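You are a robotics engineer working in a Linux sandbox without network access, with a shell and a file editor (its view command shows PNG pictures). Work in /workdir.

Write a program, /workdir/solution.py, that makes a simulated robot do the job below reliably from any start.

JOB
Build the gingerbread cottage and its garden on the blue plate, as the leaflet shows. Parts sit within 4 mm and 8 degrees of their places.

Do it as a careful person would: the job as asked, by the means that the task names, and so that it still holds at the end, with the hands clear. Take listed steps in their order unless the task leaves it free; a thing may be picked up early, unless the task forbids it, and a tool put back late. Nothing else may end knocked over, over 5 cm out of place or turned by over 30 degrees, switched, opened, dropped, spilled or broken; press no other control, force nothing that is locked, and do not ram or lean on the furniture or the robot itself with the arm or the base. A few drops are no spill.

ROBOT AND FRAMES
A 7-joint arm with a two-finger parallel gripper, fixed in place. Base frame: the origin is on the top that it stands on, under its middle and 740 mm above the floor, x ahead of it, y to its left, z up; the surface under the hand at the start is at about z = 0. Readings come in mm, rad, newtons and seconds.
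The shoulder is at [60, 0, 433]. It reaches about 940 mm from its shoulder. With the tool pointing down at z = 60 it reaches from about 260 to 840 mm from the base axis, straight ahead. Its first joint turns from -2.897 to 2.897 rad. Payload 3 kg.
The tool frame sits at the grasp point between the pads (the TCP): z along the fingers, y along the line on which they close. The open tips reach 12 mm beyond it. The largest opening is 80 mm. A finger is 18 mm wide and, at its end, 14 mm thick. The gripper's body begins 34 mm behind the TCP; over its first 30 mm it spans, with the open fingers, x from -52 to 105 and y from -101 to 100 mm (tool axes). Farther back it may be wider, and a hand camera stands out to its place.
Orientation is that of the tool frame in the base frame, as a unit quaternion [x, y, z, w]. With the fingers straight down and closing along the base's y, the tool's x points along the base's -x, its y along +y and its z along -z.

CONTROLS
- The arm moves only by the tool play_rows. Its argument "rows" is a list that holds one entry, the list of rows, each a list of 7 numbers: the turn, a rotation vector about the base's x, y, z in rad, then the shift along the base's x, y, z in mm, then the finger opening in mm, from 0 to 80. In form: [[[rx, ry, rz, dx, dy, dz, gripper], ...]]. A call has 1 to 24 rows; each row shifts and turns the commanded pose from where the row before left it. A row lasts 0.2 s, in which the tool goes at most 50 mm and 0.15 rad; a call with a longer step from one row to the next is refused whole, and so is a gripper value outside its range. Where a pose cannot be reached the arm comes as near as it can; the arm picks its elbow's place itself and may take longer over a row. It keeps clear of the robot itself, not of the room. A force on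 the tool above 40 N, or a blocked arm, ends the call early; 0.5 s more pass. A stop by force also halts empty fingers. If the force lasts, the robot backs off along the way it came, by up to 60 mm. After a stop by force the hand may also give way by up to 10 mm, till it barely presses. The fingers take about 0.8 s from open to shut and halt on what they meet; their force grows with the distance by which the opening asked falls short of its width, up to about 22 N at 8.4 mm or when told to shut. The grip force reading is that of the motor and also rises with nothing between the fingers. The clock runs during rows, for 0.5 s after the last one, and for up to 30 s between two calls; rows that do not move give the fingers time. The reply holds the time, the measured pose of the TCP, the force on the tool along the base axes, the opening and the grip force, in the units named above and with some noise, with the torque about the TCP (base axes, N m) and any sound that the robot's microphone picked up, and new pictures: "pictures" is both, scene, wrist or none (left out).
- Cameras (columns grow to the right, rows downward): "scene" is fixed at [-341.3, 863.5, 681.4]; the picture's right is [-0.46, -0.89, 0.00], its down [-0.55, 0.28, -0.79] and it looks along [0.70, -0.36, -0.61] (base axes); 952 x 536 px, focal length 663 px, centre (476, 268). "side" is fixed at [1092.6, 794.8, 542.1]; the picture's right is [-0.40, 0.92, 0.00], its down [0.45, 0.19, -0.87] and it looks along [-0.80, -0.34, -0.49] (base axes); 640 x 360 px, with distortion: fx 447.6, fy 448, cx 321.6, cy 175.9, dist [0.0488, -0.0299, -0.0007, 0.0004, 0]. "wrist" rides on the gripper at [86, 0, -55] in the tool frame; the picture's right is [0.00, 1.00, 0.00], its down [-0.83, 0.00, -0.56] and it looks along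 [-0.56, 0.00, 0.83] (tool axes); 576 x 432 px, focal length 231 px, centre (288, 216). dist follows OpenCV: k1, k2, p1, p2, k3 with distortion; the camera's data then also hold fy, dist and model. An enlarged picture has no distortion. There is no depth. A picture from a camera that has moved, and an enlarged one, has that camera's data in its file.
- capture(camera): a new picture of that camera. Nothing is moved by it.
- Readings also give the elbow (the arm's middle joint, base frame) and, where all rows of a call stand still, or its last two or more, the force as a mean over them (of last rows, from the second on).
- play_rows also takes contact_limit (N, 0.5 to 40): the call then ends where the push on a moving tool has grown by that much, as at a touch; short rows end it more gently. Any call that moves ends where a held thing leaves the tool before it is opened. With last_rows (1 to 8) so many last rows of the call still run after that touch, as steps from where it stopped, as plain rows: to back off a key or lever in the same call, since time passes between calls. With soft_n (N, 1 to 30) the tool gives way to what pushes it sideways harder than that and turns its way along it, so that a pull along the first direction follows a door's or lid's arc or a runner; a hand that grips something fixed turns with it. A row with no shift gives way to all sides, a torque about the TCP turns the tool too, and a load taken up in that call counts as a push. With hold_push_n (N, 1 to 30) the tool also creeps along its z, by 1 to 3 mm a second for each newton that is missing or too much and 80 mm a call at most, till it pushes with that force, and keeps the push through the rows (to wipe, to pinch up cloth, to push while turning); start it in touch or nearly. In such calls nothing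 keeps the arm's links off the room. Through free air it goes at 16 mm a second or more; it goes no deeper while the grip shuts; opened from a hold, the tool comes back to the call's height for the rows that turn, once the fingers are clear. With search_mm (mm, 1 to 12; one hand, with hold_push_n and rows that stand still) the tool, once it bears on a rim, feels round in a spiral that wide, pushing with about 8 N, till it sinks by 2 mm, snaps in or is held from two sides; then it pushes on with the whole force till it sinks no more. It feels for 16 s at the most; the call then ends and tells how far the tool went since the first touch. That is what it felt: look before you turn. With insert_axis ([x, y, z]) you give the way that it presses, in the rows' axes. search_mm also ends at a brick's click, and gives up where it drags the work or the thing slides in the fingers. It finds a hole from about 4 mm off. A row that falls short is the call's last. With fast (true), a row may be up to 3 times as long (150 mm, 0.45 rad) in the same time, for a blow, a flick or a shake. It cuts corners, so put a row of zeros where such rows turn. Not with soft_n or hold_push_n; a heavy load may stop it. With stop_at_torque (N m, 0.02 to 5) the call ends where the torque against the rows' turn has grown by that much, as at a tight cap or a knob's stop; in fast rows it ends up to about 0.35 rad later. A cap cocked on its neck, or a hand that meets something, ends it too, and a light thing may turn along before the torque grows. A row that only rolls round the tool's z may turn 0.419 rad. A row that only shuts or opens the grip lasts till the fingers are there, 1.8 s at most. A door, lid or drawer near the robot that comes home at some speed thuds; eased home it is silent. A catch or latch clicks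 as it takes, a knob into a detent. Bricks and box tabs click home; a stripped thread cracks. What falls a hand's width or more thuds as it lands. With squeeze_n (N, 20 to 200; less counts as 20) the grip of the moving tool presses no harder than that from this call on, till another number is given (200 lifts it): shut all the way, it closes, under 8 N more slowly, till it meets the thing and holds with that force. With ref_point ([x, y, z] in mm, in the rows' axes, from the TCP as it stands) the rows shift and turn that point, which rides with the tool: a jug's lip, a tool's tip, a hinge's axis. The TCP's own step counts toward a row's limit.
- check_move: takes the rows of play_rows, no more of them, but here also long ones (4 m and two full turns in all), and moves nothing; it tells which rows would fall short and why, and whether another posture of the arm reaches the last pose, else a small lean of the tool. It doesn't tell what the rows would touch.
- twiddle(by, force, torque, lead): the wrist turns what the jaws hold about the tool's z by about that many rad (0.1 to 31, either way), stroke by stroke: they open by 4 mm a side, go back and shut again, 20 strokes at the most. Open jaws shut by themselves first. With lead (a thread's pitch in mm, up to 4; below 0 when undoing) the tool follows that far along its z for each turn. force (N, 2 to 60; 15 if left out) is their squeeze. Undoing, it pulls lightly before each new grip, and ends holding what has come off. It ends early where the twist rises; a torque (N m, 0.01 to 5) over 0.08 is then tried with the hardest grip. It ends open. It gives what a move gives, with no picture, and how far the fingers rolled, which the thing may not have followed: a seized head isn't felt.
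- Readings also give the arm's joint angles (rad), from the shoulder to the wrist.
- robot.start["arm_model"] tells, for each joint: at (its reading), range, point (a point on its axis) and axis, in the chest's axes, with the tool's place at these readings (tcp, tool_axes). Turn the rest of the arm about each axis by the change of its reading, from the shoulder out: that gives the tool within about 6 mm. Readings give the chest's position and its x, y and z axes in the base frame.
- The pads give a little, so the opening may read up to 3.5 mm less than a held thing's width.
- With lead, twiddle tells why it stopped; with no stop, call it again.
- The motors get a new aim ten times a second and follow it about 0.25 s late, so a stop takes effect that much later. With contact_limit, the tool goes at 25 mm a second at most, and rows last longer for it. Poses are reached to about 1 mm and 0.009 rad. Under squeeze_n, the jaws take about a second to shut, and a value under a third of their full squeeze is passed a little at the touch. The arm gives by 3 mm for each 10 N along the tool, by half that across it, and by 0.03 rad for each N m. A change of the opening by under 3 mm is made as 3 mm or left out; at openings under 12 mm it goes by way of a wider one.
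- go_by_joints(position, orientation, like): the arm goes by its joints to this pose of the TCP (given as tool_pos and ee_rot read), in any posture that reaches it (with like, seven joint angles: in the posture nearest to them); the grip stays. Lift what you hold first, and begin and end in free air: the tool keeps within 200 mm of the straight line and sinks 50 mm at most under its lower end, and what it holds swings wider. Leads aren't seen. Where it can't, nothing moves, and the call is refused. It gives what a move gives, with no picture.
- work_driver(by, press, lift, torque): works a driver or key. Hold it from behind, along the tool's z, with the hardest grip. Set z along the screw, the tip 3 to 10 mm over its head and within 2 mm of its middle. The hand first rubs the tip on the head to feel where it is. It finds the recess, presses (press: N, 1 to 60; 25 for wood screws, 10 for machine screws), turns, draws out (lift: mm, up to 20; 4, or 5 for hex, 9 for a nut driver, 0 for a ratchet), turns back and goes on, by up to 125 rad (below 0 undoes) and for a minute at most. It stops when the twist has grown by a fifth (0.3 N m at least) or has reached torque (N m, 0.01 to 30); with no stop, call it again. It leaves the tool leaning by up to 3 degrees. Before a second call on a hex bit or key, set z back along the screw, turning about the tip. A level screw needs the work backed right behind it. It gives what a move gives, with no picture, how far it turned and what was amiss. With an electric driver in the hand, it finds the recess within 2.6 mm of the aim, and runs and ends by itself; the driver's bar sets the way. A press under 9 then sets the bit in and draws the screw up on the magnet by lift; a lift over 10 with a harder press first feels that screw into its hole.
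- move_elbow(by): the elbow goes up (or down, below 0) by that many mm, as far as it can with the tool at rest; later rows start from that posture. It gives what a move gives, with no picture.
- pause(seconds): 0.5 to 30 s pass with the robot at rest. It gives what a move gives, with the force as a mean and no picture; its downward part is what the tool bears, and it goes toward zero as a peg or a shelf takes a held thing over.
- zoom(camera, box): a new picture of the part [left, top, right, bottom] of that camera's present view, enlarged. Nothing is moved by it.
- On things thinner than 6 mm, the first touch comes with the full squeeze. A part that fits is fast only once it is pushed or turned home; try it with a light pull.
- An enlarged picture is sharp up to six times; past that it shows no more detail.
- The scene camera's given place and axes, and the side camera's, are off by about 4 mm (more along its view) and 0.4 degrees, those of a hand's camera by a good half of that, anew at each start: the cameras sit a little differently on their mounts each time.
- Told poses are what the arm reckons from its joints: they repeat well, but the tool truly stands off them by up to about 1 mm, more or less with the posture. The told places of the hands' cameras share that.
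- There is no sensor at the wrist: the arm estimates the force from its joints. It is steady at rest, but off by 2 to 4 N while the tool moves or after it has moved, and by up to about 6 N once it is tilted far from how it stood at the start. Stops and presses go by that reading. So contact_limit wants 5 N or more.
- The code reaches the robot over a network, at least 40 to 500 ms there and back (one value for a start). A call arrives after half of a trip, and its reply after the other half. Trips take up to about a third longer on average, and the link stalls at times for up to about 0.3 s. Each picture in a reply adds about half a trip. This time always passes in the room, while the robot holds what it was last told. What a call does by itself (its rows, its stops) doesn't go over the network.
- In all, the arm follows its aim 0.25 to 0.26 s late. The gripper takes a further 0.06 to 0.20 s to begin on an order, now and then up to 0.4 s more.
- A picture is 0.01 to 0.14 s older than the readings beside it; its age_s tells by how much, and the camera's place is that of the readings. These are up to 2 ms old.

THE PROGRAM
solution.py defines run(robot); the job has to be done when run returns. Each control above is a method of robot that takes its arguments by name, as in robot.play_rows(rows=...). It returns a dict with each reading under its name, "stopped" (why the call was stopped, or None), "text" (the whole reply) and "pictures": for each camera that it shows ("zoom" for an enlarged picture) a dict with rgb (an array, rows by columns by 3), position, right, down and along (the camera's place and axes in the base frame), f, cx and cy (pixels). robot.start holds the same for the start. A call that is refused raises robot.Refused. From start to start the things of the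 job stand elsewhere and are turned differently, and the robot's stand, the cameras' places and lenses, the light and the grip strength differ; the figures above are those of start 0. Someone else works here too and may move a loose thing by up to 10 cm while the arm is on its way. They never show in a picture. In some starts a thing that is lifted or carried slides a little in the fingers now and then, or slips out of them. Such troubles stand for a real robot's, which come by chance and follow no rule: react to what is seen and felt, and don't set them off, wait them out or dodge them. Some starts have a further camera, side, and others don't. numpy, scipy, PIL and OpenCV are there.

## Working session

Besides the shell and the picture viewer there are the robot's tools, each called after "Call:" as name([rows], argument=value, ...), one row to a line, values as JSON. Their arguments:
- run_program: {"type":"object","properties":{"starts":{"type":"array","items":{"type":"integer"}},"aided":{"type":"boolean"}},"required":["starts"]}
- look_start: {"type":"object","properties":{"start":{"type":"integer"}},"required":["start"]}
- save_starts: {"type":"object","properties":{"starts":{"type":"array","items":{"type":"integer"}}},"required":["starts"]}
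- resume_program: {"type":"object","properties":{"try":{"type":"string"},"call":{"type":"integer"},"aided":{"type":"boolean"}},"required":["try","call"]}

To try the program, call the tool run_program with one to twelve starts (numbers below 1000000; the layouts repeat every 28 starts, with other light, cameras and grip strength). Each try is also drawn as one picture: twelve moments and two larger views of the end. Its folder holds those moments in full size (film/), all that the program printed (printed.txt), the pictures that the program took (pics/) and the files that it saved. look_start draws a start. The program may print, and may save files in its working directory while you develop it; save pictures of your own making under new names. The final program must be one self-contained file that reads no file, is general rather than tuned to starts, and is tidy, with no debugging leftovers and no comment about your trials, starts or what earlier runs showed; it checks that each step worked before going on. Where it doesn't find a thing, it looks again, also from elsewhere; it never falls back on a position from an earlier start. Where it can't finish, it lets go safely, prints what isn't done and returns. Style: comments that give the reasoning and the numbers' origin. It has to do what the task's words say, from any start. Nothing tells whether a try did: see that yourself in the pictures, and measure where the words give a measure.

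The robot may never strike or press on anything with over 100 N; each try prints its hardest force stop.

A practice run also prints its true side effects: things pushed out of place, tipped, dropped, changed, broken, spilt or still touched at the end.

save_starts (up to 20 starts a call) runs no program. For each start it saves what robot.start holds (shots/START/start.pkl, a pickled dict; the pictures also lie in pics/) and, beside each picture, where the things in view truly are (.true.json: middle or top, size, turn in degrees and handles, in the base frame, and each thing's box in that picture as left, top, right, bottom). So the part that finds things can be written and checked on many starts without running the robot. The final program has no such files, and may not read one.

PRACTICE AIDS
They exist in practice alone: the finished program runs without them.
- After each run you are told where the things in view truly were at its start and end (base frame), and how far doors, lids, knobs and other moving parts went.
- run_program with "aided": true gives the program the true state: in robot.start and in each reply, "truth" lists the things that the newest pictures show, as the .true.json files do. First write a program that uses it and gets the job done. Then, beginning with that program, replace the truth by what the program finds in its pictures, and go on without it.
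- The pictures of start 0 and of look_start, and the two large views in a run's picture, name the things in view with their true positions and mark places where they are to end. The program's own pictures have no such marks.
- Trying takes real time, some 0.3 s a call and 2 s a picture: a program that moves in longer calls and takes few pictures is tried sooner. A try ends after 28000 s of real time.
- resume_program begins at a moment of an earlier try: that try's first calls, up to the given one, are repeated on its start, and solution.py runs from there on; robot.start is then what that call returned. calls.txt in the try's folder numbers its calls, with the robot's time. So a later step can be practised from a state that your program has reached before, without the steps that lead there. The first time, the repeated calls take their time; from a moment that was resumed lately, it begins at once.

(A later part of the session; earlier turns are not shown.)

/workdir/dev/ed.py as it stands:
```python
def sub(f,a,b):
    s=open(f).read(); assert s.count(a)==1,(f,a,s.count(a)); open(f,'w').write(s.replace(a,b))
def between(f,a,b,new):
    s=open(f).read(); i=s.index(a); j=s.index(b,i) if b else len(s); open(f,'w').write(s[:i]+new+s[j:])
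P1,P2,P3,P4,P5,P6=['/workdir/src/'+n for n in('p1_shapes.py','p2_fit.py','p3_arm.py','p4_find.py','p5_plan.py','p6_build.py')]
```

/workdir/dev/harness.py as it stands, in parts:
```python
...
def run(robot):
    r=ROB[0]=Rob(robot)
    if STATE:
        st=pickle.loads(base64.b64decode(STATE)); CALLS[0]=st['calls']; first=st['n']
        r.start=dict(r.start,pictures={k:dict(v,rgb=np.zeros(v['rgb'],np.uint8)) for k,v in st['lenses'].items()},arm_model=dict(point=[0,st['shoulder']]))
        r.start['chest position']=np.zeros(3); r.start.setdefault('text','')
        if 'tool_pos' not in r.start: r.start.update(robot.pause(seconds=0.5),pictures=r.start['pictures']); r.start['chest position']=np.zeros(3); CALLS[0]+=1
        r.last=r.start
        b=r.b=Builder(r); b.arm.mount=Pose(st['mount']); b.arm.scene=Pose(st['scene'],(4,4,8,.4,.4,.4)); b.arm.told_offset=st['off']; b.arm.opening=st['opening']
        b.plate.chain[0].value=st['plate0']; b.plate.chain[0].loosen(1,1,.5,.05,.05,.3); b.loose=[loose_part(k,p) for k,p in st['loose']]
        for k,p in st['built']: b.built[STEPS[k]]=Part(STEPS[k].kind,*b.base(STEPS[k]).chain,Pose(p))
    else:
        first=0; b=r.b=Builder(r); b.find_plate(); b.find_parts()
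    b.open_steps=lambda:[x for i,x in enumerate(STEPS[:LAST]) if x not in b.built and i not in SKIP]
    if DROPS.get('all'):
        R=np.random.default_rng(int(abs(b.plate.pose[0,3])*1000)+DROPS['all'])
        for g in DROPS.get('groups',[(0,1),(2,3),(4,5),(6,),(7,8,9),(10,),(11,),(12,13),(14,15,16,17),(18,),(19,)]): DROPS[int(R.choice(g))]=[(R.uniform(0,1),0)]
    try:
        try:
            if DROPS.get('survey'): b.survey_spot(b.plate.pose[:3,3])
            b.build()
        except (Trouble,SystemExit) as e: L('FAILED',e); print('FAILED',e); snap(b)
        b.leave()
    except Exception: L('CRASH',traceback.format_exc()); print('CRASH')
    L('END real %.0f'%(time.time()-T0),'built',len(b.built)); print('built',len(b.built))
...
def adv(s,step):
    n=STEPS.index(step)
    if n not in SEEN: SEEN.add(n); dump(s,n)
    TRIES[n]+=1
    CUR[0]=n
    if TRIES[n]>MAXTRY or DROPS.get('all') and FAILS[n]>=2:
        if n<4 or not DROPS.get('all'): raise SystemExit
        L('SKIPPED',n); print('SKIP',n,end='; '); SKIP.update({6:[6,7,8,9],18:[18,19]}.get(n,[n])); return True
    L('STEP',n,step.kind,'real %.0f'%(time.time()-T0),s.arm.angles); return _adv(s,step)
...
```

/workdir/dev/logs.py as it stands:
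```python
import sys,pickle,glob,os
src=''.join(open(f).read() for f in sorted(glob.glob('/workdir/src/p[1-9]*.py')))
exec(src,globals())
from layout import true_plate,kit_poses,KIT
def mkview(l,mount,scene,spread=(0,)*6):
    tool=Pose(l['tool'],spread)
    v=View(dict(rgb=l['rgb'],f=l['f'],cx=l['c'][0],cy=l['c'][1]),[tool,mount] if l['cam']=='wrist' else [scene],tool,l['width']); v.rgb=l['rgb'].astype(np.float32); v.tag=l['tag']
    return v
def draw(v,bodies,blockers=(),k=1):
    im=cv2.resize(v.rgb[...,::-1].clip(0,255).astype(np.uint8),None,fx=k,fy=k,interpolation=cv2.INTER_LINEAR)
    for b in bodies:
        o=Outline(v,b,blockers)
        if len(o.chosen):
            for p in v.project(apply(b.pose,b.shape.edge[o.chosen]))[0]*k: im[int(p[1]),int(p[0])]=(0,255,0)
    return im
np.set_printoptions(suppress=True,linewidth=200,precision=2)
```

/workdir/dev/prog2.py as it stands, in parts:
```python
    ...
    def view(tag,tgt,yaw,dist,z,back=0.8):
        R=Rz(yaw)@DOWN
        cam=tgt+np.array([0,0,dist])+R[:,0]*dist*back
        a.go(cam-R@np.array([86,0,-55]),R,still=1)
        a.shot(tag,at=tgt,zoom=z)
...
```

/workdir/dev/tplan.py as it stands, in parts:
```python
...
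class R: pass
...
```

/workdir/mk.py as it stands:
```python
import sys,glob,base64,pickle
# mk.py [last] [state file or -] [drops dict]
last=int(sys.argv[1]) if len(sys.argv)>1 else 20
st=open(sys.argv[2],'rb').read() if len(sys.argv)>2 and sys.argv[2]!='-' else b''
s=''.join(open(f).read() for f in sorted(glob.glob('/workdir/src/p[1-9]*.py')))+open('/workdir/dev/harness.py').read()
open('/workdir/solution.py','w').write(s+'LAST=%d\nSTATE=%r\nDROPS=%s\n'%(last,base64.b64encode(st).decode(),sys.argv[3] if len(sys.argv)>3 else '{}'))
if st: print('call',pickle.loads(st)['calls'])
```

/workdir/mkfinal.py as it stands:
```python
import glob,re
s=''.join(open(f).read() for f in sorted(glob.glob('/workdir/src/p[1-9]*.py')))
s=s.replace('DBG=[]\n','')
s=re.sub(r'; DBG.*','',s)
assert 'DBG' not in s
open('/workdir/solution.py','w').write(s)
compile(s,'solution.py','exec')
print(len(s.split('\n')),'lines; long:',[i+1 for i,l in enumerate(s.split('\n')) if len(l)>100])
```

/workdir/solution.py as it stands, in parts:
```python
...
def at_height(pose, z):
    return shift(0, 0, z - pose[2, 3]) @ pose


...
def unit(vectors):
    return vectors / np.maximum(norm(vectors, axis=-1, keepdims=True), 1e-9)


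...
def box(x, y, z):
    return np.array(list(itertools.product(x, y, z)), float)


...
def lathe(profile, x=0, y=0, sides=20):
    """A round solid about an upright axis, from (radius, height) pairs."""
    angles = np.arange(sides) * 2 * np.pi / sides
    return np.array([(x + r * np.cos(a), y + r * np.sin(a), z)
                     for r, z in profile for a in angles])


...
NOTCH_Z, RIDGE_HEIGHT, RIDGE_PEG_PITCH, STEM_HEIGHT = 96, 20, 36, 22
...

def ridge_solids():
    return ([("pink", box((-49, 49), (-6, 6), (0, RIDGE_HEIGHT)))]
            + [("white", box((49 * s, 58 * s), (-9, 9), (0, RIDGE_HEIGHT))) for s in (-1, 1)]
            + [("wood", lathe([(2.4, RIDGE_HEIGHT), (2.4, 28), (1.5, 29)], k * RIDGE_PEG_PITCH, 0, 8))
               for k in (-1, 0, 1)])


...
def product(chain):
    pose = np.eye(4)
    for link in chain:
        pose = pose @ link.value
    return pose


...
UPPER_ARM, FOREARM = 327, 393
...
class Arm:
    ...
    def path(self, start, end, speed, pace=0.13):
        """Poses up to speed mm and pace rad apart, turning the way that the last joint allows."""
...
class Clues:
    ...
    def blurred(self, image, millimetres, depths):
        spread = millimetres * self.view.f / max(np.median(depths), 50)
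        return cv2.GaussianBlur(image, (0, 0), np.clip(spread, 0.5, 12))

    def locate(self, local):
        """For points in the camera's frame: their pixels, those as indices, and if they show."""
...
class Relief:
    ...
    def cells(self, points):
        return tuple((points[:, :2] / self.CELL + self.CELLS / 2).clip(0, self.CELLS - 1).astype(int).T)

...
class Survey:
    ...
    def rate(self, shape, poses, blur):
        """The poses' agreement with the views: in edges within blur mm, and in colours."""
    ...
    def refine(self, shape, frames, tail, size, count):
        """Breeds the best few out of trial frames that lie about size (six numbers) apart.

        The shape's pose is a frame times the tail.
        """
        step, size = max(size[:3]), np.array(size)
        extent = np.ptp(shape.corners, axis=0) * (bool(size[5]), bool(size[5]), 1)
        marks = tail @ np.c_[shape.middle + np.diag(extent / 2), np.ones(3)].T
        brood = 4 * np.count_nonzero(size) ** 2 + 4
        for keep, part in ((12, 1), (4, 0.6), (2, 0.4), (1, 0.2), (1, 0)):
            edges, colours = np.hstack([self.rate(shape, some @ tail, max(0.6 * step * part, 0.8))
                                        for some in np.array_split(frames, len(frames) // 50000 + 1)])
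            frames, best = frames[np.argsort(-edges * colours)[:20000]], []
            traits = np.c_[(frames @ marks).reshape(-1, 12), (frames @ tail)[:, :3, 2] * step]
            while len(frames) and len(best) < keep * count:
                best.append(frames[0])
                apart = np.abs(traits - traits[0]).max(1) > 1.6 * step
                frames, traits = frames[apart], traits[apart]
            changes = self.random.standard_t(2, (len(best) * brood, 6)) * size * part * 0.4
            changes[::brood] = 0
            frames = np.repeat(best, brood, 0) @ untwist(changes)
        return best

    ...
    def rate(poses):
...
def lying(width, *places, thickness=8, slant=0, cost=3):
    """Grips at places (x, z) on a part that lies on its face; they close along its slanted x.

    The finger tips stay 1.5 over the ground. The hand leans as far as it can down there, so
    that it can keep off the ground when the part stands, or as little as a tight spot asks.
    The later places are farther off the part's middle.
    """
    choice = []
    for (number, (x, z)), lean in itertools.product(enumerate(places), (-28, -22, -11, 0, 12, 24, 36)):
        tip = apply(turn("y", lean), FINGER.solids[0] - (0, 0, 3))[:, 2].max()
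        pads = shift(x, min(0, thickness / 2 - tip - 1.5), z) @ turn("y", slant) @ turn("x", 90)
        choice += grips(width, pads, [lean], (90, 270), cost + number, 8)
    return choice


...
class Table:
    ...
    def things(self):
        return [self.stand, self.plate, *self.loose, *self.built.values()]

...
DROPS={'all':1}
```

```bash
cd /workdir/dev; export OMP_NUM_THREADS=1; (python3 tplan.py > /tmp/tplan.txt 2>&1 &) ; cd ..; awk 'length>100 {print FILENAME":"FNR": "$0}' src/p*.py; cat src/p2_fit.py
```

```text
src/p1_shapes.py:170:         return self.edge - self.bevel[:, None] * (a * self.face_a + b * self.face_b) / (a + b + 1e-9)
src/p1_shapes.py:264:             + [("wood", lathe([(2.4, RIDGE_HEIGHT), (2.4, 28), (1.5, 29)], k * RIDGE_PEG_PITCH, 0, 8))
src/p1_shapes.py:298:                 ("white", np.vstack([box((-9, 9), (8, 15.5), [-6]), box((-9, 9), (17, 26), [-22])])),
src/p2_fit.py:240:         hits.append(np.exp(-offset ** 2 / (1 + (0.45 * line.scale) ** 2)) * np.clip(contrast / 8 - 0.5, 0, 1))
src/p3_arm.py:99:         return self.shoulder + along * unit(line) + np.sqrt(max(UPPER_ARM ** 2 - along ** 2, 0)) * up
src/p4_find.py:177:         self.heights = cv2.dilate(heights, cv2.getStructuringElement(cv2.MORPH_ELLIPSE, (size, size)))
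src/p4_find.py:180:         return tuple((points[:, :2] / self.CELL + self.CELLS / 2).clip(0, self.CELLS - 1).astype(int).T)
src/p4_find.py:224:                 edges = np.minimum(clues.blurred(clues.strength, 2 + shape.radius / 5, depths), 0.15)
src/p4_find.py:235:             near = (np.abs(clues.locate(middles)[0] - clues.view.size / 2) < clues.view.size * 0.6).all(1)
src/p4_find.py:265:                                         for some in np.array_split(frames, len(frames) // 50000 + 1)])
src/p4_find.py:282:         cores = places[:, None] + np.outer(low + (high - low) * np.array([0.4, 0.65, 0.9]), (0, 0, 1))
src/p4_find.py:312:         """Whether the part stays out of the table, 8 under the mat's top, and of all known things."""
src/p4_find.py:430:         rival = max(rivals, key=lambda result: result[0]); DBG.extend([rival[:2],twist(inv(first)@rival[2][0])])
src/p5_plan.py:111:     for (number, (x, z)), lean in itertools.product(enumerate(places), (-28, -22, -11, 0, 12, 24, 36)):
src/p5_plan.py:366:         heights = np.minimum(np.maximum.accumulate(needed), np.maximum.accumulate(needed[::-1])[::-1])


# ---------------------------------------------------------------------------------------------
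# Measuring: uncertain poses are adjusted till the models' edges lie on the pictures' edges.

class Pose:
    """An uncertain pose: a guess and its spread along and about its own axes (0 = fixed)."""

    def __init__(self, guess, spread=(0,) * 6):
        self.value, self.guess = guess.copy(), guess.copy()
        self.spread = np.array(spread, float)

    def loosen(self, *spread):
        """Takes the present value as the guess for the next measurement."""
        self.guess, self.spread = self.value.copy(), np.array(spread, float)
        return self


def product(chain):
    pose = np.eye(4)
    for link in chain:
        pose = pose @ link.value
    return pose


class Body:
    """A shape at the end of a chain of poses that begins at the robot's base."""

    def __init__(self, shape, *chain):
        self.shape, self.chain = shape, list(chain)

    @property
    def pose(self):
        return product(self.chain)

    @property
    def middle(self):
        return apply(self.pose, self.shape.middle)

    def hides(self, points, eye, margin=-0.1):
        back = inv(self.pose)
        return self.shape.hides(apply(back, points), apply(back, eye), margin)


class Part(Body):
    def __init__(self, kind, *chain):
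        super().__init__(SHAPES[kind], *chain)
        self.kind = kind


class View:
    """A picture, its camera's chain of poses, and the hand as it stood at that moment."""

    def __init__(self, picture, camera, tool, opening, limbs=()):
        self.rgb = cv2.GaussianBlur(picture["rgb"].astype(np.float32), (0, 0), 0.8)
        self.f, self.centre = picture["f"], np.array([picture["cx"], picture["cy"]])
        self.size = np.array(self.rgb.shape[1::-1])
        self.slack = Pose(np.eye(4))  # lets this one picture shift against the others
        self.camera, self.tool = [*camera, self.slack], tool
        self.fingers = [Body(FINGER, tool, Pose(turn("z", a) @ shift(0, opening / 2, 0)))
                        for a in (0, 180)]
        self.hand = self.fingers + [Body(HAND, tool), *limbs] * (tool not in camera)

    @property
    def eye(self):
        return product(self.camera)[:3, 3]

    def project(self, points):
        local = apply(inv(product(self.camera)), points)
        depth = np.maximum(local[..., 2], 1)
        return local[..., :2] / depth[..., None] * self.f + self.centre, depth

    def shows(self, points, blockers):
        """Which points are in the picture and behind neither the hand nor a blocker."""
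        pixels, depth = self.project(points)
        shown = (depth > 20) & (pixels > 4).all(1) & (pixels < self.size - 4).all(1)
        for body, margin in [(b, -0.1) for b in blockers] + [(b, 0.0) for b in self.hand]:
            shown[shown] = ~body.hides(points[shown], self.eye, margin)
        return shown

    def sample(self, pixels, image=None):
        """The image at an array of pixel places with two leading axes."""
        pixels = (pixels - 0.5).astype(np.float32)
        return cv2.remap(self.rgb if image is None else image, pixels[..., 0], pixels[..., 1],
                         cv2.INTER_LINEAR, borderMode=cv2.BORDER_REPLICATE)


class Outline:
    """The edges of one body that one view shows, with the picture's contrast across them."""

    STEP = 0.5  # px between the contrast's samples

    def __init__(self, view, body, blockers):
        shape, pose = body.shape, body.pose
        eye = apply(inv(pose), view.eye)
        trust = shape.lines(eye)
        chosen = np.flatnonzero(trust)
        chosen = chosen[view.shows(apply(pose, shape.edge[chosen]), {body, *blockers})]
        self.view, self.body, self.chosen, self.trust = view, body, chosen, trust[chosen]
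        self.local = shape.bevelled(eye)[chosen]

    def look(self, reach):
        """Samples the contrast up to reach mm to either side of where the edges now fall."""
        view, pose = self.view, self.body.pose
        self.points = apply(pose, self.local)
        pixels, depth = view.project(self.points)
        ahead = self.points + 0.1 * self.body.shape.tangent[self.chosen] @ pose[:3, :3].T
        along = unit(view.project(ahead)[0] - pixels)
        across = along[:, ::-1] * (-1, 1)
        self.scale = view.f / np.median(depth)
        self.reach = max(reach * self.scale, 2.0)
        count = int(self.reach / self.STEP) + 2
        offsets = np.arange(-count - 2, count + 3) * self.STEP
        line = pixels[:, None] + offsets[:, None] * across[:, None]
        strip = sum(view.sample(line + k * along[:, None]) for k in (-2, 0, 2)) / 3
        # Dividing by the brightness's root lets edges in the shade count like lit ones.
        self.contrast = (norm(strip[:, 4:] - strip[:, :-4], axis=2)
                         / np.sqrt(strip[:, 2:-2].max(2) / 128 + 0.15))
        self.offsets = offsets[2:-2]
        sideways = (across * (pixels - view.centre)).sum(1) / view.f
        self.gradient = (np.c_[across, -sideways] * (view.f / depth)[:, None]
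                         @ product(view.camera)[:3, :3].T)

    def slopes(self, link):
        """How many px each edge point moves across its edge for each of the link's six axes."""
        total = np.zeros((len(self.points), 6))
        for chain, sign in ((self.body.chain, 1), (self.view.camera, -1)):
            if link in chain:
                pose = product(chain[:chain.index(link) + 1])
                gradient = self.gradient @ pose[:3, :3]
                lever = np.cross(apply(inv(pose), self.points), gradient) * np.pi / 180
                total += sign * np.c_[gradient, lever]
        return total

    def swell(self):
        """How many px each edge point moves across its edge if the body grows by 1 mm."""
        shape = self.body.shape
        outward = unit(shape.face_a + shape.face_b)[self.chosen] @ self.body.pose[:3, :3].T
        return (self.gradient * outward).sum(1)

    def peaks(self):
        """The offset in px of the likeliest edge near each point, and its contrast."""
        left, middle, right = self.contrast[:, :-2], self.contrast[:, 1:-1], self.contrast[:, 2:]
        offsets = self.offsets[1:-1]
        merit = (np.minimum(middle, 50) * (middle >= left) * (middle > right)
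                 * np.exp(-(offsets / self.reach) ** 2))
        best = (np.arange(len(merit)), merit.argmax(1))
        bend = np.minimum(left[best] - 2 * middle[best] + right[best], -1e-6)
        fine = np.clip((left[best] - right[best]) / (2 * bend), -1, 1) * self.STEP
        return offsets[best[1]] + fine, middle[best] * (merit[best] > 0)


def outlines(sights, blockers):
    found = [Outline(view, body, blockers) for view, body in sights]
    return [outline for outline in found if len(outline.chosen) >= 5]


def hunt(sights, link, reach, blockers=()):
    """Moves one link to where most edges match, out of many trials within twice its spread."""
    lines = outlines(sights, blockers)
    if not lines:
        return
    random = np.random.default_rng(0)
    for line in lines:
        line.look(reach)
    slopes = [line.slopes(link) for line in lines]
    seeds = np.zeros((1, 6))
    for size in (2.0, 0.5, 0.15):
        trials = np.vstack([seeds, seeds[random.integers(len(seeds), size=2500)]
                            + random.uniform(-size, size, (2500, 6)) * link.spread])
        score = np.zeros(len(trials))
        for line, slope in zip(lines, slopes):
            some = slice(None, None, len(slope) // 250 + 1)
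            merit = (line.contrast / (line.contrast + 20))[some].astype(np.float32)
            blur = max(1.0, size * reach * line.scale / line.STEP / 30)
            merit = cv2.GaussianBlur(merit, (2 * int(3 * blur) + 1, 1), blur)
            merit = (merit - merit.mean(1, keepdims=True)) * line.trust[some, None]
            column = np.rint((trials @ slope[some].T - line.offsets[0]) / line.STEP).astype(int)
            column = np.clip(column, 0, len(line.offsets) - 1)
            score += merit[np.arange(len(merit)), column].sum(1) * some.step
        seeds = trials[np.argsort(-score)[:12]]
    link.value = link.value @ untwist(seeds[0])


def adjust(sights, links, reaches=(2.5, 2, 1.5, 1.2, 1, 1), blockers=()):
    """Least squares over the links, with edges sought within each reach (mm) in turn.

    Sights are (view, body) pairs. Returns the share of the edges that were found in place,
    and leaves each link's remaining uncertainty in its attribute doubt.
    """
    spread = np.concatenate([link.spread for link in links])
    free = spread > 0
    lines, stiffness = [], np.diag(spread[free] ** -2)
    for number, reach in enumerate(reaches):
        if number % 3 == 0:
            lines = outlines(sights, blockers)
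        drift = np.concatenate([twist(inv(link.guess) @ link.value) for link in links])
        stiffness = np.diag(spread[free] ** -2)
        pull = -stiffness @ drift[free]
        for line in lines:
            line.look(reach)
            offset, contrast = line.peaks()
            # A point is good to 0.2 mm and 0.7 px, and all the points of an edge share an error
            # of 0.3 mm. So a long edge does not outweigh a short one.
            weight = (line.trust * np.clip((contrast - 6) / 20, 0, 1)
                      / (1 + (offset / (0.4 * line.reach)) ** 2) ** 2
                      / (0.5 + (0.2 * line.scale) ** 2))
            edge = line.body.shape.line[line.chosen]
            weight /= 1 + np.bincount(edge, weight)[edge] * (0.3 * line.scale) ** 2
            slopes = np.hstack([line.slopes(link) for link in links])[:, free]
            # Shading makes a thing look 0.3 mm stouter or leaner all round. That is solved for
            # and left out, or it would be taken for a change of distance.
            swell = line.swell()
            shared = slopes.T @ (weight * swell)
            share = shared / (weight @ swell ** 2 + 0.3 ** -2)
            stiffness += slopes.T @ (slopes * weight[:, None]) - np.outer(share, shared)
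            pull += slopes.T @ (weight * offset) - share * (weight @ (swell * offset))
        step = np.zeros(len(spread))
        step[free] = np.linalg.solve(stiffness, pull)
        for link, six in zip(links, step.reshape(-1, 6)):
            link.value = link.value @ untwist(six)
    doubt = np.zeros(len(spread))
    doubt[free] = np.sqrt(np.diag(inv(stiffness)))
    for link, six in zip(links, doubt.reshape(-1, 6)):
        link.doubt = six
    return support(lines)


def tally(lines):
    """For all the edge points: a weight, and from 0 to 1 how closely a clear edge lies there.

    Long edges match however far a part has slid along them, so the short ones count more.
    """
    weights, hits = [np.zeros(0)], [np.zeros(0)]
    for line in lines:
        line.look(1.5)
        offset, contrast = line.peaks()
        direction, trust = line.body.shape.direction[line.chosen], np.sqrt(line.trust)
        weights.append(trust / np.sqrt(np.bincount(direction, trust)[direction] + 2))
        hits.append(np.exp(-offset ** 2 / (1 + (0.45 * line.scale) ** 2)) * np.clip(contrast / 8 - 0.5, 0, 1))
    return np.concatenate(weights), np.concatenate(hits)


def support(lines):
    """The share of the edges that are found in place, or nan if too few of them show."""
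    weights, hits = tally(lines)
    return weights @ (hits > 0.2) / weights.sum() if weights.sum() > 4 else np.nan
```

```bash
cd /workdir; cat > /tmp/e4.py <<'EOF'
import sys; sys.path.insert(0,'/workdir/dev')
from ed import *
sub(P1,"""        return self.edge - self.bevel[:, None] * (a * self.face_a + b * self.face_b) / (a + b + 1e-9)
""","""        outward = (a * self.face_a + b * self.face_b) / (a + b + 1e-9)
        return self.edge - self.bevel[:, None] * outward
""")
sub(P1,"""def ridge_solids():
""","""def ridge_solids():
    peg = [(2.4, RIDGE_HEIGHT), (2.4, 28), (1.5, 29)]
""")
sub(P1,"""            + [("wood", lathe([(2.4, RIDGE_HEIGHT), (2.4, 28), (1.5, 29)], k * RIDGE_PEG_PITCH, 0, 8))
               for k in (-1, 0, 1)])""","""            + [("wood", lathe(peg, k * RIDGE_PEG_PITCH, 0, 8)) for k in (-1, 0, 1)])""")
sub(P1,"""np.vstack([box((-9, 9), (8, 15.5), [-6]), box((-9, 9), (17, 26), [-22])])),""","""np.r_[box((-9, 9), (8, 15.5), [-6]), box((-9, 9), (17, 26), [-22])]),""")
sub(P2,"""        hits.append(np.exp(-offset ** 2 / (1 + (0.45 * line.scale) ** 2)) * np.clip(contrast / 8 - 0.5, 0, 1))
""","""        nearness = np.exp(-offset ** 2 / (1 + (0.45 * line.scale) ** 2))
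        hits.append(nearness * np.clip(contrast / 8 - 0.5, 0, 1))
""")
sub(P3,"""        return self.shoulder + along * unit(line) + np.sqrt(max(UPPER_ARM ** 2 - along ** 2, 0)) * up
""","""        rise = np.sqrt(max(UPPER_ARM ** 2 - along ** 2, 0))
        return self.shoulder + along * unit(line) + rise * up
""")
sub(P4,"""        self.heights = cv2.dilate(heights, cv2.getStructuringElement(cv2.MORPH_ELLIPSE, (size, size)))
""","""        disc = cv2.getStructuringElement(cv2.MORPH_ELLIPSE, (size, size))
        self.heights = cv2.dilate(heights, disc)
""")
sub(P4,"""        return tuple((points[:, :2] / self.CELL + self.CELLS / 2).clip(0, self.CELLS - 1).astype(int).T)
""","""        cells = points[:, :2] / self.CELL + self.CELLS / 2
        return tuple(cells.clip(0, self.CELLS - 1).astype(int).T)
""")
sub(P4,"""                edges = np.minimum(clues.blurred(clues.strength, 2 + shape.radius / 5, depths), 0.15)
""","""                edges = clues.blurred(clues.strength, 2 + shape.radius / 5, depths).clip(max=0.15)
""")
sub(P4,"""            near = (np.abs(clues.locate(middles)[0] - clues.view.size / 2) < clues.view.size * 0.6).all(1)
""","""            near = (np.abs(clues.locate(middles)[0] / clues.view.size - 0.5) < 0.6).all(1)
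""")
sub(P4,"""            edges, colours = np.hstack([self.rate(shape, some @ tail, max(0.6 * step * part, 0.8))
                                        for some in np.array_split(frames, len(frames) // 50000 + 1)])
""","""            batches = np.array_split(frames, len(frames) // 50000 + 1)
            edges, colours = np.hstack([self.rate(shape, batch @ tail, max(0.6 * step * part, 0.8))
                                        for batch in batches])
""")
sub(P4,"""                apart = np.abs(traits - traits[0]).max(1) > 1.6 * step
                frames, traits = frames[apart], traits[apart]
""","""                unlike = np.abs(traits - traits[0]).max(1) > 1.6 * step
                frames, traits = frames[unlike], traits[unlike]
""")
sub(P4,"""        cores = places[:, None] + np.outer(low + (high - low) * np.array([0.4, 0.65, 0.9]), (0, 0, 1))
""","""        cores = places[:, None] + [(0, 0, low + (high - low) * share) for share in (0.4, 0.65, 0.9)]
""")
sub(P4,'''"""Whether the part stays out of the table, 8 under the mat's top, and of all known things."""''','''"""Whether the part stays out of the known things, and of the table 8 under the mat."""''')
sub(P5,"""    choice = []
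    for (number, (x, z)), lean in itertools.product(enumerate(places), (-28, -22, -11, 0, 12, 24, 36)):
""","""    choice, leans = [], (-28, -22, -11, 0, 12, 24, 36)
    for (number, (x, z)), lean in itertools.product(enumerate(places), leans):
""")
sub(P5,"""        heights = np.minimum(np.maximum.accumulate(needed), np.maximum.accumulate(needed[::-1])[::-1])
        return [at_height(tool, height) for tool, height in zip(tools, heights)]
""","""        rising, sinking = np.maximum.accumulate(needed), np.maximum.accumulate(needed[::-1])[::-1]
        return [at_height(tool, height) for tool, height in zip(tools, np.minimum(rising, sinking))]
""")
EOF
python3 /tmp/e4.py; python3 mkfinal.py; python3 -m pyflakes solution.py 2>&1 | head; sleep 45; cat /tmp/tplan.txt
```

```text
2246 lines; long: []
python3.13: No module named pyflakes
```

```bash
cd /workdir; grep -H "END real" runs/05[3-7]*/log.txt runs/04[5-9]*/log.txt | cut -c1-90; ls -ld --time-style=full-iso runs/05[5-7]* | awk '{print $7,$9}'; sleep 20; cat /tmp/tplan.txt
```

```text
runs/055_start47/log.txt:1594 2720 END real 3039 built 19
runs/056_start15/log.txt:1231 1928 END real 2160 built 6
runs/056_start16/log.txt:663  940 END real 1143 built 6
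runs/057_start17/log.txt:822 1029 END real 1493 built 2
runs/057_start19/log.txt:417  728 END real 824 built 3
runs/057_start21/log.txt:1098 1649 END real 1957 built 13
runs/057_start23/log.txt:1099 1862 END real 2083 built 8
runs/045_start25/log.txt:255  369 END real 140 built 1
runs/046_start25/log.txt:190  270 END real 59 built 1
runs/047_start25/log.txt:243  355 END real 124 built 1
runs/048_start25/log.txt:287  457 END real 239 built 1
runs/049_start25/log.txt:243  355 END real 117 built 1
18:49:38.115150873 runs/055_start47
19:31:26.987256693 runs/056_start15
19:14:15.031213167 runs/056_start16
20:01:16.871332187 runs/057_start17
19:50:01.251303691 runs/057_start19
20:09:13.763352302 runs/057_start21
20:11:30.851358084 runs/057_start23
```

```bash
cd /workdir; cat > /tmp/e5.py <<'EOF'
import sys; sys.path.insert(0,'/workdir/dev')
from ed import *
H='/workdir/dev/harness.py'
sub(H,"""        for g in DROPS.get('groups',[(0,1),(2,3),(4,5),(6,),(7,8,9),(10,),(11,),(12,13),(14,15,16,17),(18,),(19,)]): DROPS[int(R.choice(g))]=[(R.uniform(0,1),0)]
""","""        G=DROPS.get('groups',[(0,1),(2,3),(4,5),(6,),(7,8,9),(10,),(11,),(12,13),(14,15,16,17),(18,),(19,)])
        for k in R.permutation(len(G))[:DROPS.get('n',99)]: DROPS[int(R.choice(G[k]))]=[(R.uniform(0,1),0)]
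        print('drops',sorted(k for k in DROPS if type(k) is int))
""")
sub(H,"""    TRIES[n]+=1
""","""    TRIES[n]+=1
    if time.time()-T0>DROPS.get('limit',1e9): print('TIME',n,end='; '); raise SystemExit
""")
EOF
python3 /tmp/e5.py; python3 mk.py 20 - "{'all':5,'n':5,'limit':1800}"; while pgrep -f tplan.py >/dev/null; do sleep 2; done; cat /tmp/tplan.txt
```

```text
0 gable {'g0 8/8': 28} cost [0. 0. 0.] 0.4s
1 gable {'g0 8/8': 28} cost [0.  0.  0.1] 0.9s
2 wall {'g0 8/4': 28} cost [0.9 0.9 1. ] 0.2s
3 wall {'g0 8/4': 28} cost [1.  1.1 1.1] 0.2s
4 roof panel {'g0 8/8': 27, 'g3 3/8': 1} cost [2.1 2.2 4.9] 0.3s
5 roof panel {'g0 8/4': 28} cost [2.4 2.4 2.9] 0.2s
6 ridge {'g0 8/2': 28} cost [3. 3. 3.] 0.1s
7 gumdrop {'g0 6/7': 28} cost [0. 0. 0.] 0.6s
8 gumdrop {'g0 6/7': 28} cost [0. 0. 0.] 0.7s
9 gumdrop {'g0 6/7': 28} cost [0. 0. 0.] 0.7s
10 chimney {'g0 8/7': 27, 'g2 8/5': 1} cost [0.1 0.3 2.6] 0.4s
11 door {'g0 8/3': 28} cost [5.7 6.  6.2] 0.2s
12 tree {'g2 8/8': 15, 'g0 8/7': 13} cost [0.7 0.8 0.9] 0.3s
13 tree {'g0 8/7': 28} cost [0.  0.  0.1] 0.3s
14 post {'g0 8/7': 28} cost [0.7 0.8 0.9] 2.5s
15 post {'g0 8/4': 28} cost [1.6 1.8 2.1] 2.0s
16 post {'g0 8/4': 27, 'g1 8/6': 1} cost [2.8 3.8 4.9] 2.2s
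17 post {'g1 8/8': 15, 'g0 8/5': 11, 'g1 5/8': 1, 'g1 6/8': 1} cost [5.3 6.4 8.6] 2.3s
18 stem {'g0 7/8': 28} cost [2.9 2.9 2.9] 1.4s
19 cap {'g2 5/8': 28} cost [2.3 2.5 3. ] 1.3s
```

Call:
run_program(starts=[24,27,29,31], aided=true)

```text
start 24: the program ran to its end; ended at 1277 s after 1016 calls; force stops 0; side effects: none; picture: runs/058_start24/film.png
truly, at the start (base frame, mm): cottage plate middle [287.0, 452.0, 28.0], turned 179.0 degrees; gingerbread gable middle [522.0, 404.0, 67.0], turned 179.0 degrees; gingerbread gable middle [521.0, 354.0, 67.0], turned 179.0 degrees; gingerbread wall middle [523.0, 504.0, 46.0], turned 179.0 degrees; gingerbread wall middle [523.0, 454.0, 46.0], turned 179.0 degrees; gingerbread roof panel middle [52.0, 409.0, 42.0], turned 179.0 degrees; gingerbread roof panel middle [52.0, 359.0, 42.0], turned 179.0 degrees; wafer ridge middle [289.0, 612.0, 23.0], turned -91.0 degrees; orange gumdrop middle [119.0, 588.0, 17.0], turned 179.0 degrees; orange gumdrop middle [64.0, 589.0, 17.0], turned 179.0 degrees; orange gumdrop middle [9.0, 590.0, 17.0], turned 179.0 degrees; biscuit door middle [53.0, 509.0, 39.0], turned 179.0 degrees; biscuit tree middle [87.0, 459.0, 53.0], turned 179.0 degrees; biscuit tree middle [19.0, 459.0, 53.0], turned 179.0 degrees; fudge chimney middle [-73.0, 370.0, 71.0], turned 179.0 degrees; peppermint post middle [629.0, 583.0, 28.0], turned 179.0 degrees
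truly, at the end (base frame, mm): cottage plate middle [288.0, 452.0, 28.0], turned 179.0 degrees; gingerbread gable middle [288.0, 478.0, 70.0], turned 179.0 degrees; gingerbread gable middle [287.0, 392.0, 70.0], turned 179.0 degrees; gingerbread wall middle [243.0, 436.0, 49.0], turned 90.0 degrees; gingerbread wall middle [332.0, 435.0, 49.0], turned -91.0 degrees; gingerbread roof panel middle [246.0, 436.0, 103.0], turned 89.0 degrees; gingerbread roof panel middle [328.0, 435.0, 103.0], turned 89.0 degrees; wafer ridge middle [287.0, 434.0, 127.0], turned 179.0 degrees; orange gumdrop middle [287.0, 399.0, 141.0], turned 178.0 degrees; orange gumdrop middle [288.0, 470.0, 141.0], turned -152.0 degrees; orange gumdrop middle [288.0, 434.0, 141.0], turned 179.0 degrees; biscuit door middle [289.0, 493.0, 42.0], turned 179.0 degrees; biscuit tree middle [187.0, 402.0, 56.0], turned 179.0 degrees; biscuit tree middle [387.0, 410.0, 56.0], turned 179.0 degrees; fudge chimney middle [257.0, 359.0, 79.0], turned 179.0 degrees; peppermint post middle [214.0, 546.0, 36.0], turned 27.0 degrees
drops [0, 2, 7, 10, 18]
TIME 18; FAILED 
built 18

start 27: the program ran to its end; ended at 1296 s after 937 calls; force stops 0; side effects: none; picture: runs/058_start27/film.png
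truly, at the start (base frame, mm): cottage plate middle [330.0, 456.0, 28.0], turned 180.0 degrees; gingerbread gable middle [564.0, 410.0, 67.0], turned 180.0 degrees; gingerbread gable middle [564.0, 360.0, 67.0], turned 180.0 degrees; gingerbread wall middle [565.0, 510.0, 46.0], turned 180.0 degrees; gingerbread wall middle [565.0, 460.0, 46.0], turned 180.0 degrees; gingerbread roof panel middle [94.0, 412.0, 42.0], turned 180.0 degrees; gingerbread roof panel middle [94.0, 362.0, 42.0], turned 180.0 degrees; wafer ridge middle [330.0, 616.0, 23.0], turned -90.0 degrees; orange gumdrop middle [160.0, 592.0, 17.0], turned 180.0 degrees; orange gumdrop middle [105.0, 592.0, 17.0], turned 180.0 degrees; orange gumdrop middle [50.0, 592.0, 17.0], turned 180.0 degrees; biscuit door middle [95.0, 512.0, 39.0], turned 180.0 degrees; biscuit tree middle [129.0, 462.0, 53.0], turned 180.0 degrees; biscuit tree middle [61.0, 462.0, 53.0], turned 180.0 degrees; fudge chimney middle [-31.0, 372.0, 71.0], turned 180.0 degrees; peppermint post middle [670.0, 590.0, 28.0], turned 180.0 degrees
truly, at the end (base frame, mm): cottage plate middle [330.0, 456.0, 28.0], turned 180.0 degrees; gingerbread gable middle [330.0, 483.0, 70.0], turned 180.0 degrees; gingerbread gable middle [329.0, 397.0, 70.0], turned 180.0 degrees; gingerbread wall middle [285.0, 440.0, 49.0], turned -90.0 degrees; gingerbread wall middle [373.0, 440.0, 49.0], turned 90.0 degrees; gingerbread roof panel middle [289.0, 441.0, 103.0], turned 90.0 degrees; gingerbread roof panel middle [371.0, 440.0, 103.0], turned 90.0 degrees; wafer ridge middle [330.0, 441.0, 127.0], turned 179.0 degrees; orange gumdrop middle [330.0, 442.0, 141.0], turned -91.0 degrees; orange gumdrop middle [330.0, 405.0, 141.0],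 turned -170.0 degrees; orange gumdrop middle [330.0, 478.0, 141.0], turned 172.0 degrees; biscuit door middle [330.0, 521.0, 28.0], turned 179.0 degrees; biscuit tree middle [129.0, 462.0, 53.0], turned 180.0 degrees; biscuit tree middle [61.0, 462.0, 53.0], turned 180.0 degrees; fudge chimney middle [299.0, 365.0, 79.0], turned 90.0 degrees; peppermint post middle [670.0, 590.0, 28.0], turned 180.0 degrees
drops [8, 10, 14, 18, 19]
T 7 it is not where it was; T 11 none can be reached; T 11 none can be reached; SKIP 11; T 12 none can be reached; T 12 none can be reached; SKIP 12; T 13 none can be reached; T 13 none can be reached; SKIP 13; T 14 none can be reached; T 14 none can be reached; SKIP 14; T 15 none can be reached; T 15 none can be reached; SKIP 15; T 16 none can be reached; T 16 none can be reached; SKIP 16; T 17 none can be reached; T 17 none can be reached; SKIP 17; T 18 none can be reached; T 18 none can be reached; SKIP 18; built 11

start 29: the program ran to its end; ended at 1300 s after 917 calls; force stops 0; side effects: none; picture: runs/058_start29/film.png
truly, at the start (base frame, mm): cottage plate middle [277.0, 450.0, 28.0], turned -179.0 degrees; gingerbread gable middle [512.0, 409.0, 67.0], turned -179.0 degrees; gingerbread gable middle [513.0, 359.0, 67.0], turned -179.0 degrees; gingerbread wall middle [510.0, 509.0, 46.0], turned -179.0 degrees; gingerbread wall middle [511.0, 459.0, 46.0], turned -179.0 degrees; gingerbread roof panel middle [42.0, 400.0, 42.0], turned -179.0 degrees; gingerbread roof panel middle [43.0, 350.0, 42.0], turned -179.0 degrees; wafer ridge middle [273.0, 610.0, 23.0], turned -89.0 degrees; orange gumdrop middle [104.0, 581.0, 17.0], turned -179.0 degrees; orange gumdrop middle [49.0, 580.0,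 17.0], turned -179.0 degrees; orange gumdrop middle [-6.0, 579.0, 17.0], turned -179.0 degrees; biscuit door middle [41.0, 500.0, 39.0], turned -179.0 degrees; biscuit tree middle [76.0, 451.0, 53.0], turned -179.0 degrees; biscuit tree middle [8.0, 449.0, 53.0], turned -179.0 degrees; fudge chimney middle [-82.0, 358.0, 71.0], turned -179.0 degrees; peppermint post middle [614.0, 591.0, 28.0], turned -179.0 degrees
truly, at the end (base frame, mm): cottage plate middle [277.0, 450.0, 28.0], turned -179.0 degrees; gingerbread gable middle [276.0, 477.0, 70.0], turned -179.0 degrees; gingerbread gable middle [278.0, 391.0, 70.0], turned -179.0 degrees; gingerbread wall middle [233.0, 433.0, 49.0], turned 91.0 degrees; gingerbread wall middle [321.0, 435.0, 49.0], turned 91.0 degrees; gingerbread roof panel middle [236.0, 433.0, 103.0], turned 91.0 degrees; gingerbread roof panel middle [318.0, 434.0, 103.0], turned 91.0 degrees; wafer ridge middle [277.0, 434.0, 127.0], turned -179.0 degrees; orange gumdrop middle [276.0, 470.0, 141.0], turned 83.0 degrees; orange gumdrop middle [278.0, 398.0, 141.0], turned -178.0 degrees; orange gumdrop middle [277.0, 433.0, 141.0], turned -178.0 degrees; biscuit door middle [276.0, 491.0, 42.0], turned -178.0 degrees; biscuit tree middle [178.0, 398.0, 56.0], turned -179.0 degrees; biscuit tree middle [377.0, 412.0, 56.0], turned -179.0 degrees; fudge chimney middle [249.0, 357.0, 79.0], turned -179.0 degrees; peppermint post middle [200.0, 542.0, 36.0], turned 31.0 degrees
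drops [1, 2, 6, 9, 19]
TIME 19; FAILED 
built 19

start 31: the program ran to its end; ended at 1476 s after 939 calls; force stops 0; side effects: none; picture: runs/058_start31/film.png
truly, at the start (base frame, mm): cottage plate middle [349.0, 449.0, 28.0], turned 180.0 degrees; gingerbread gable middle [584.0, 403.0, 67.0], turned 180.0 degrees; gingerbread gable middle [583.0, 353.0, 67.0], turned 180.0 degrees; gingerbread wall middle [584.0, 503.0, 46.0], turned 180.0 degrees; gingerbread wall middle [584.0, 453.0, 46.0], turned 180.0 degrees; gingerbread roof panel middle [114.0, 405.0, 42.0], turned 180.0 degrees; gingerbread roof panel middle [113.0, 355.0, 42.0], turned 180.0 degrees; wafer ridge middle [350.0, 609.0, 23.0], turned -90.0 degrees; orange gumdrop middle [179.0, 585.0, 17.0], turned 180.0 degrees; orange gumdrop middle [124.0, 585.0, 17.0], turned 180.0 degrees; orange gumdrop middle [69.0, 585.0, 17.0], turned 180.0 degrees; biscuit door middle [114.0, 505.0, 39.0], turned 180.0 degrees; biscuit tree middle [148.0, 455.0, 53.0], turned 180.0 degrees; biscuit tree middle [80.0, 455.0, 53.0], turned 180.0 degrees; fudge chimney middle [-12.0, 366.0, 71.0], turned 180.0 degrees; peppermint post middle [689.0, 582.0, 28.0], turned 180.0 degrees
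truly, at the end (base frame, mm): cottage plate middle [349.0, 449.0, 28.0], turned 180.0 degrees; gingerbread gable middle [349.0, 476.0, 70.0], turned 180.0 degrees; gingerbread gable middle [348.0, 390.0, 70.0], turned 179.0 degrees; gingerbread wall middle [393.0, 432.0, 49.0], turned -90.0 degrees; gingerbread wall middle [304.0, 434.0, 49.0], turned 90.0 degrees; gingerbread roof panel middle [216.0, 397.0, 25.0], turned 100.0 degrees; gingerbread roof panel middle [390.0, 432.0, 103.0], turned 89.0 degrees; wafer ridge middle [350.0, 609.0, 23.0], turned -90.0 degrees; orange gumdrop middle [179.0, 585.0, 17.0], turned 180.0 degrees; orange gumdrop middle [124.0, 585.0, 17.0], turned 180.0 degrees; orange gumdrop middle [69.0, 585.0, 17.0], turned 180.0 degrees; biscuit door middle [114.0, 505.0, 39.0], turned 180.0 degrees; biscuit tree middle [148.0, 455.0, 53.0], turned 180.0 degrees; biscuit tree middle [80.0, 455.0, 53.0], turned 180.0 degrees; fudge chimney middle [-12.0, 366.0, 71.0], turned 180.0 degrees; peppermint post middle [689.0, 582.0, 28.0], turned 180.0 degrees
drops [2, 5, 6, 7, 19]
T 2 stopped in row 11: the; T 2 stopped in row 11: the; T 2 stopped in row 11: the; T 2 it is not in the finge; T 5 stopped in row 10: the; T 5 stopped in row 11: the; T 5 stopped in row 11: the; T 5 stopped in row 10: the; T 5 it is not in the finge; FF roof panel; T 5 none can be reached; T 5 none can be reached; SKIP 5; T 6 none can be reached; T 6 none can be reached; SKIP 6; T 10 none can be reached; T 10 none can be reached; SKIP 10; T 11 none can be reached; TIME 11; FAILED 
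built 5
```

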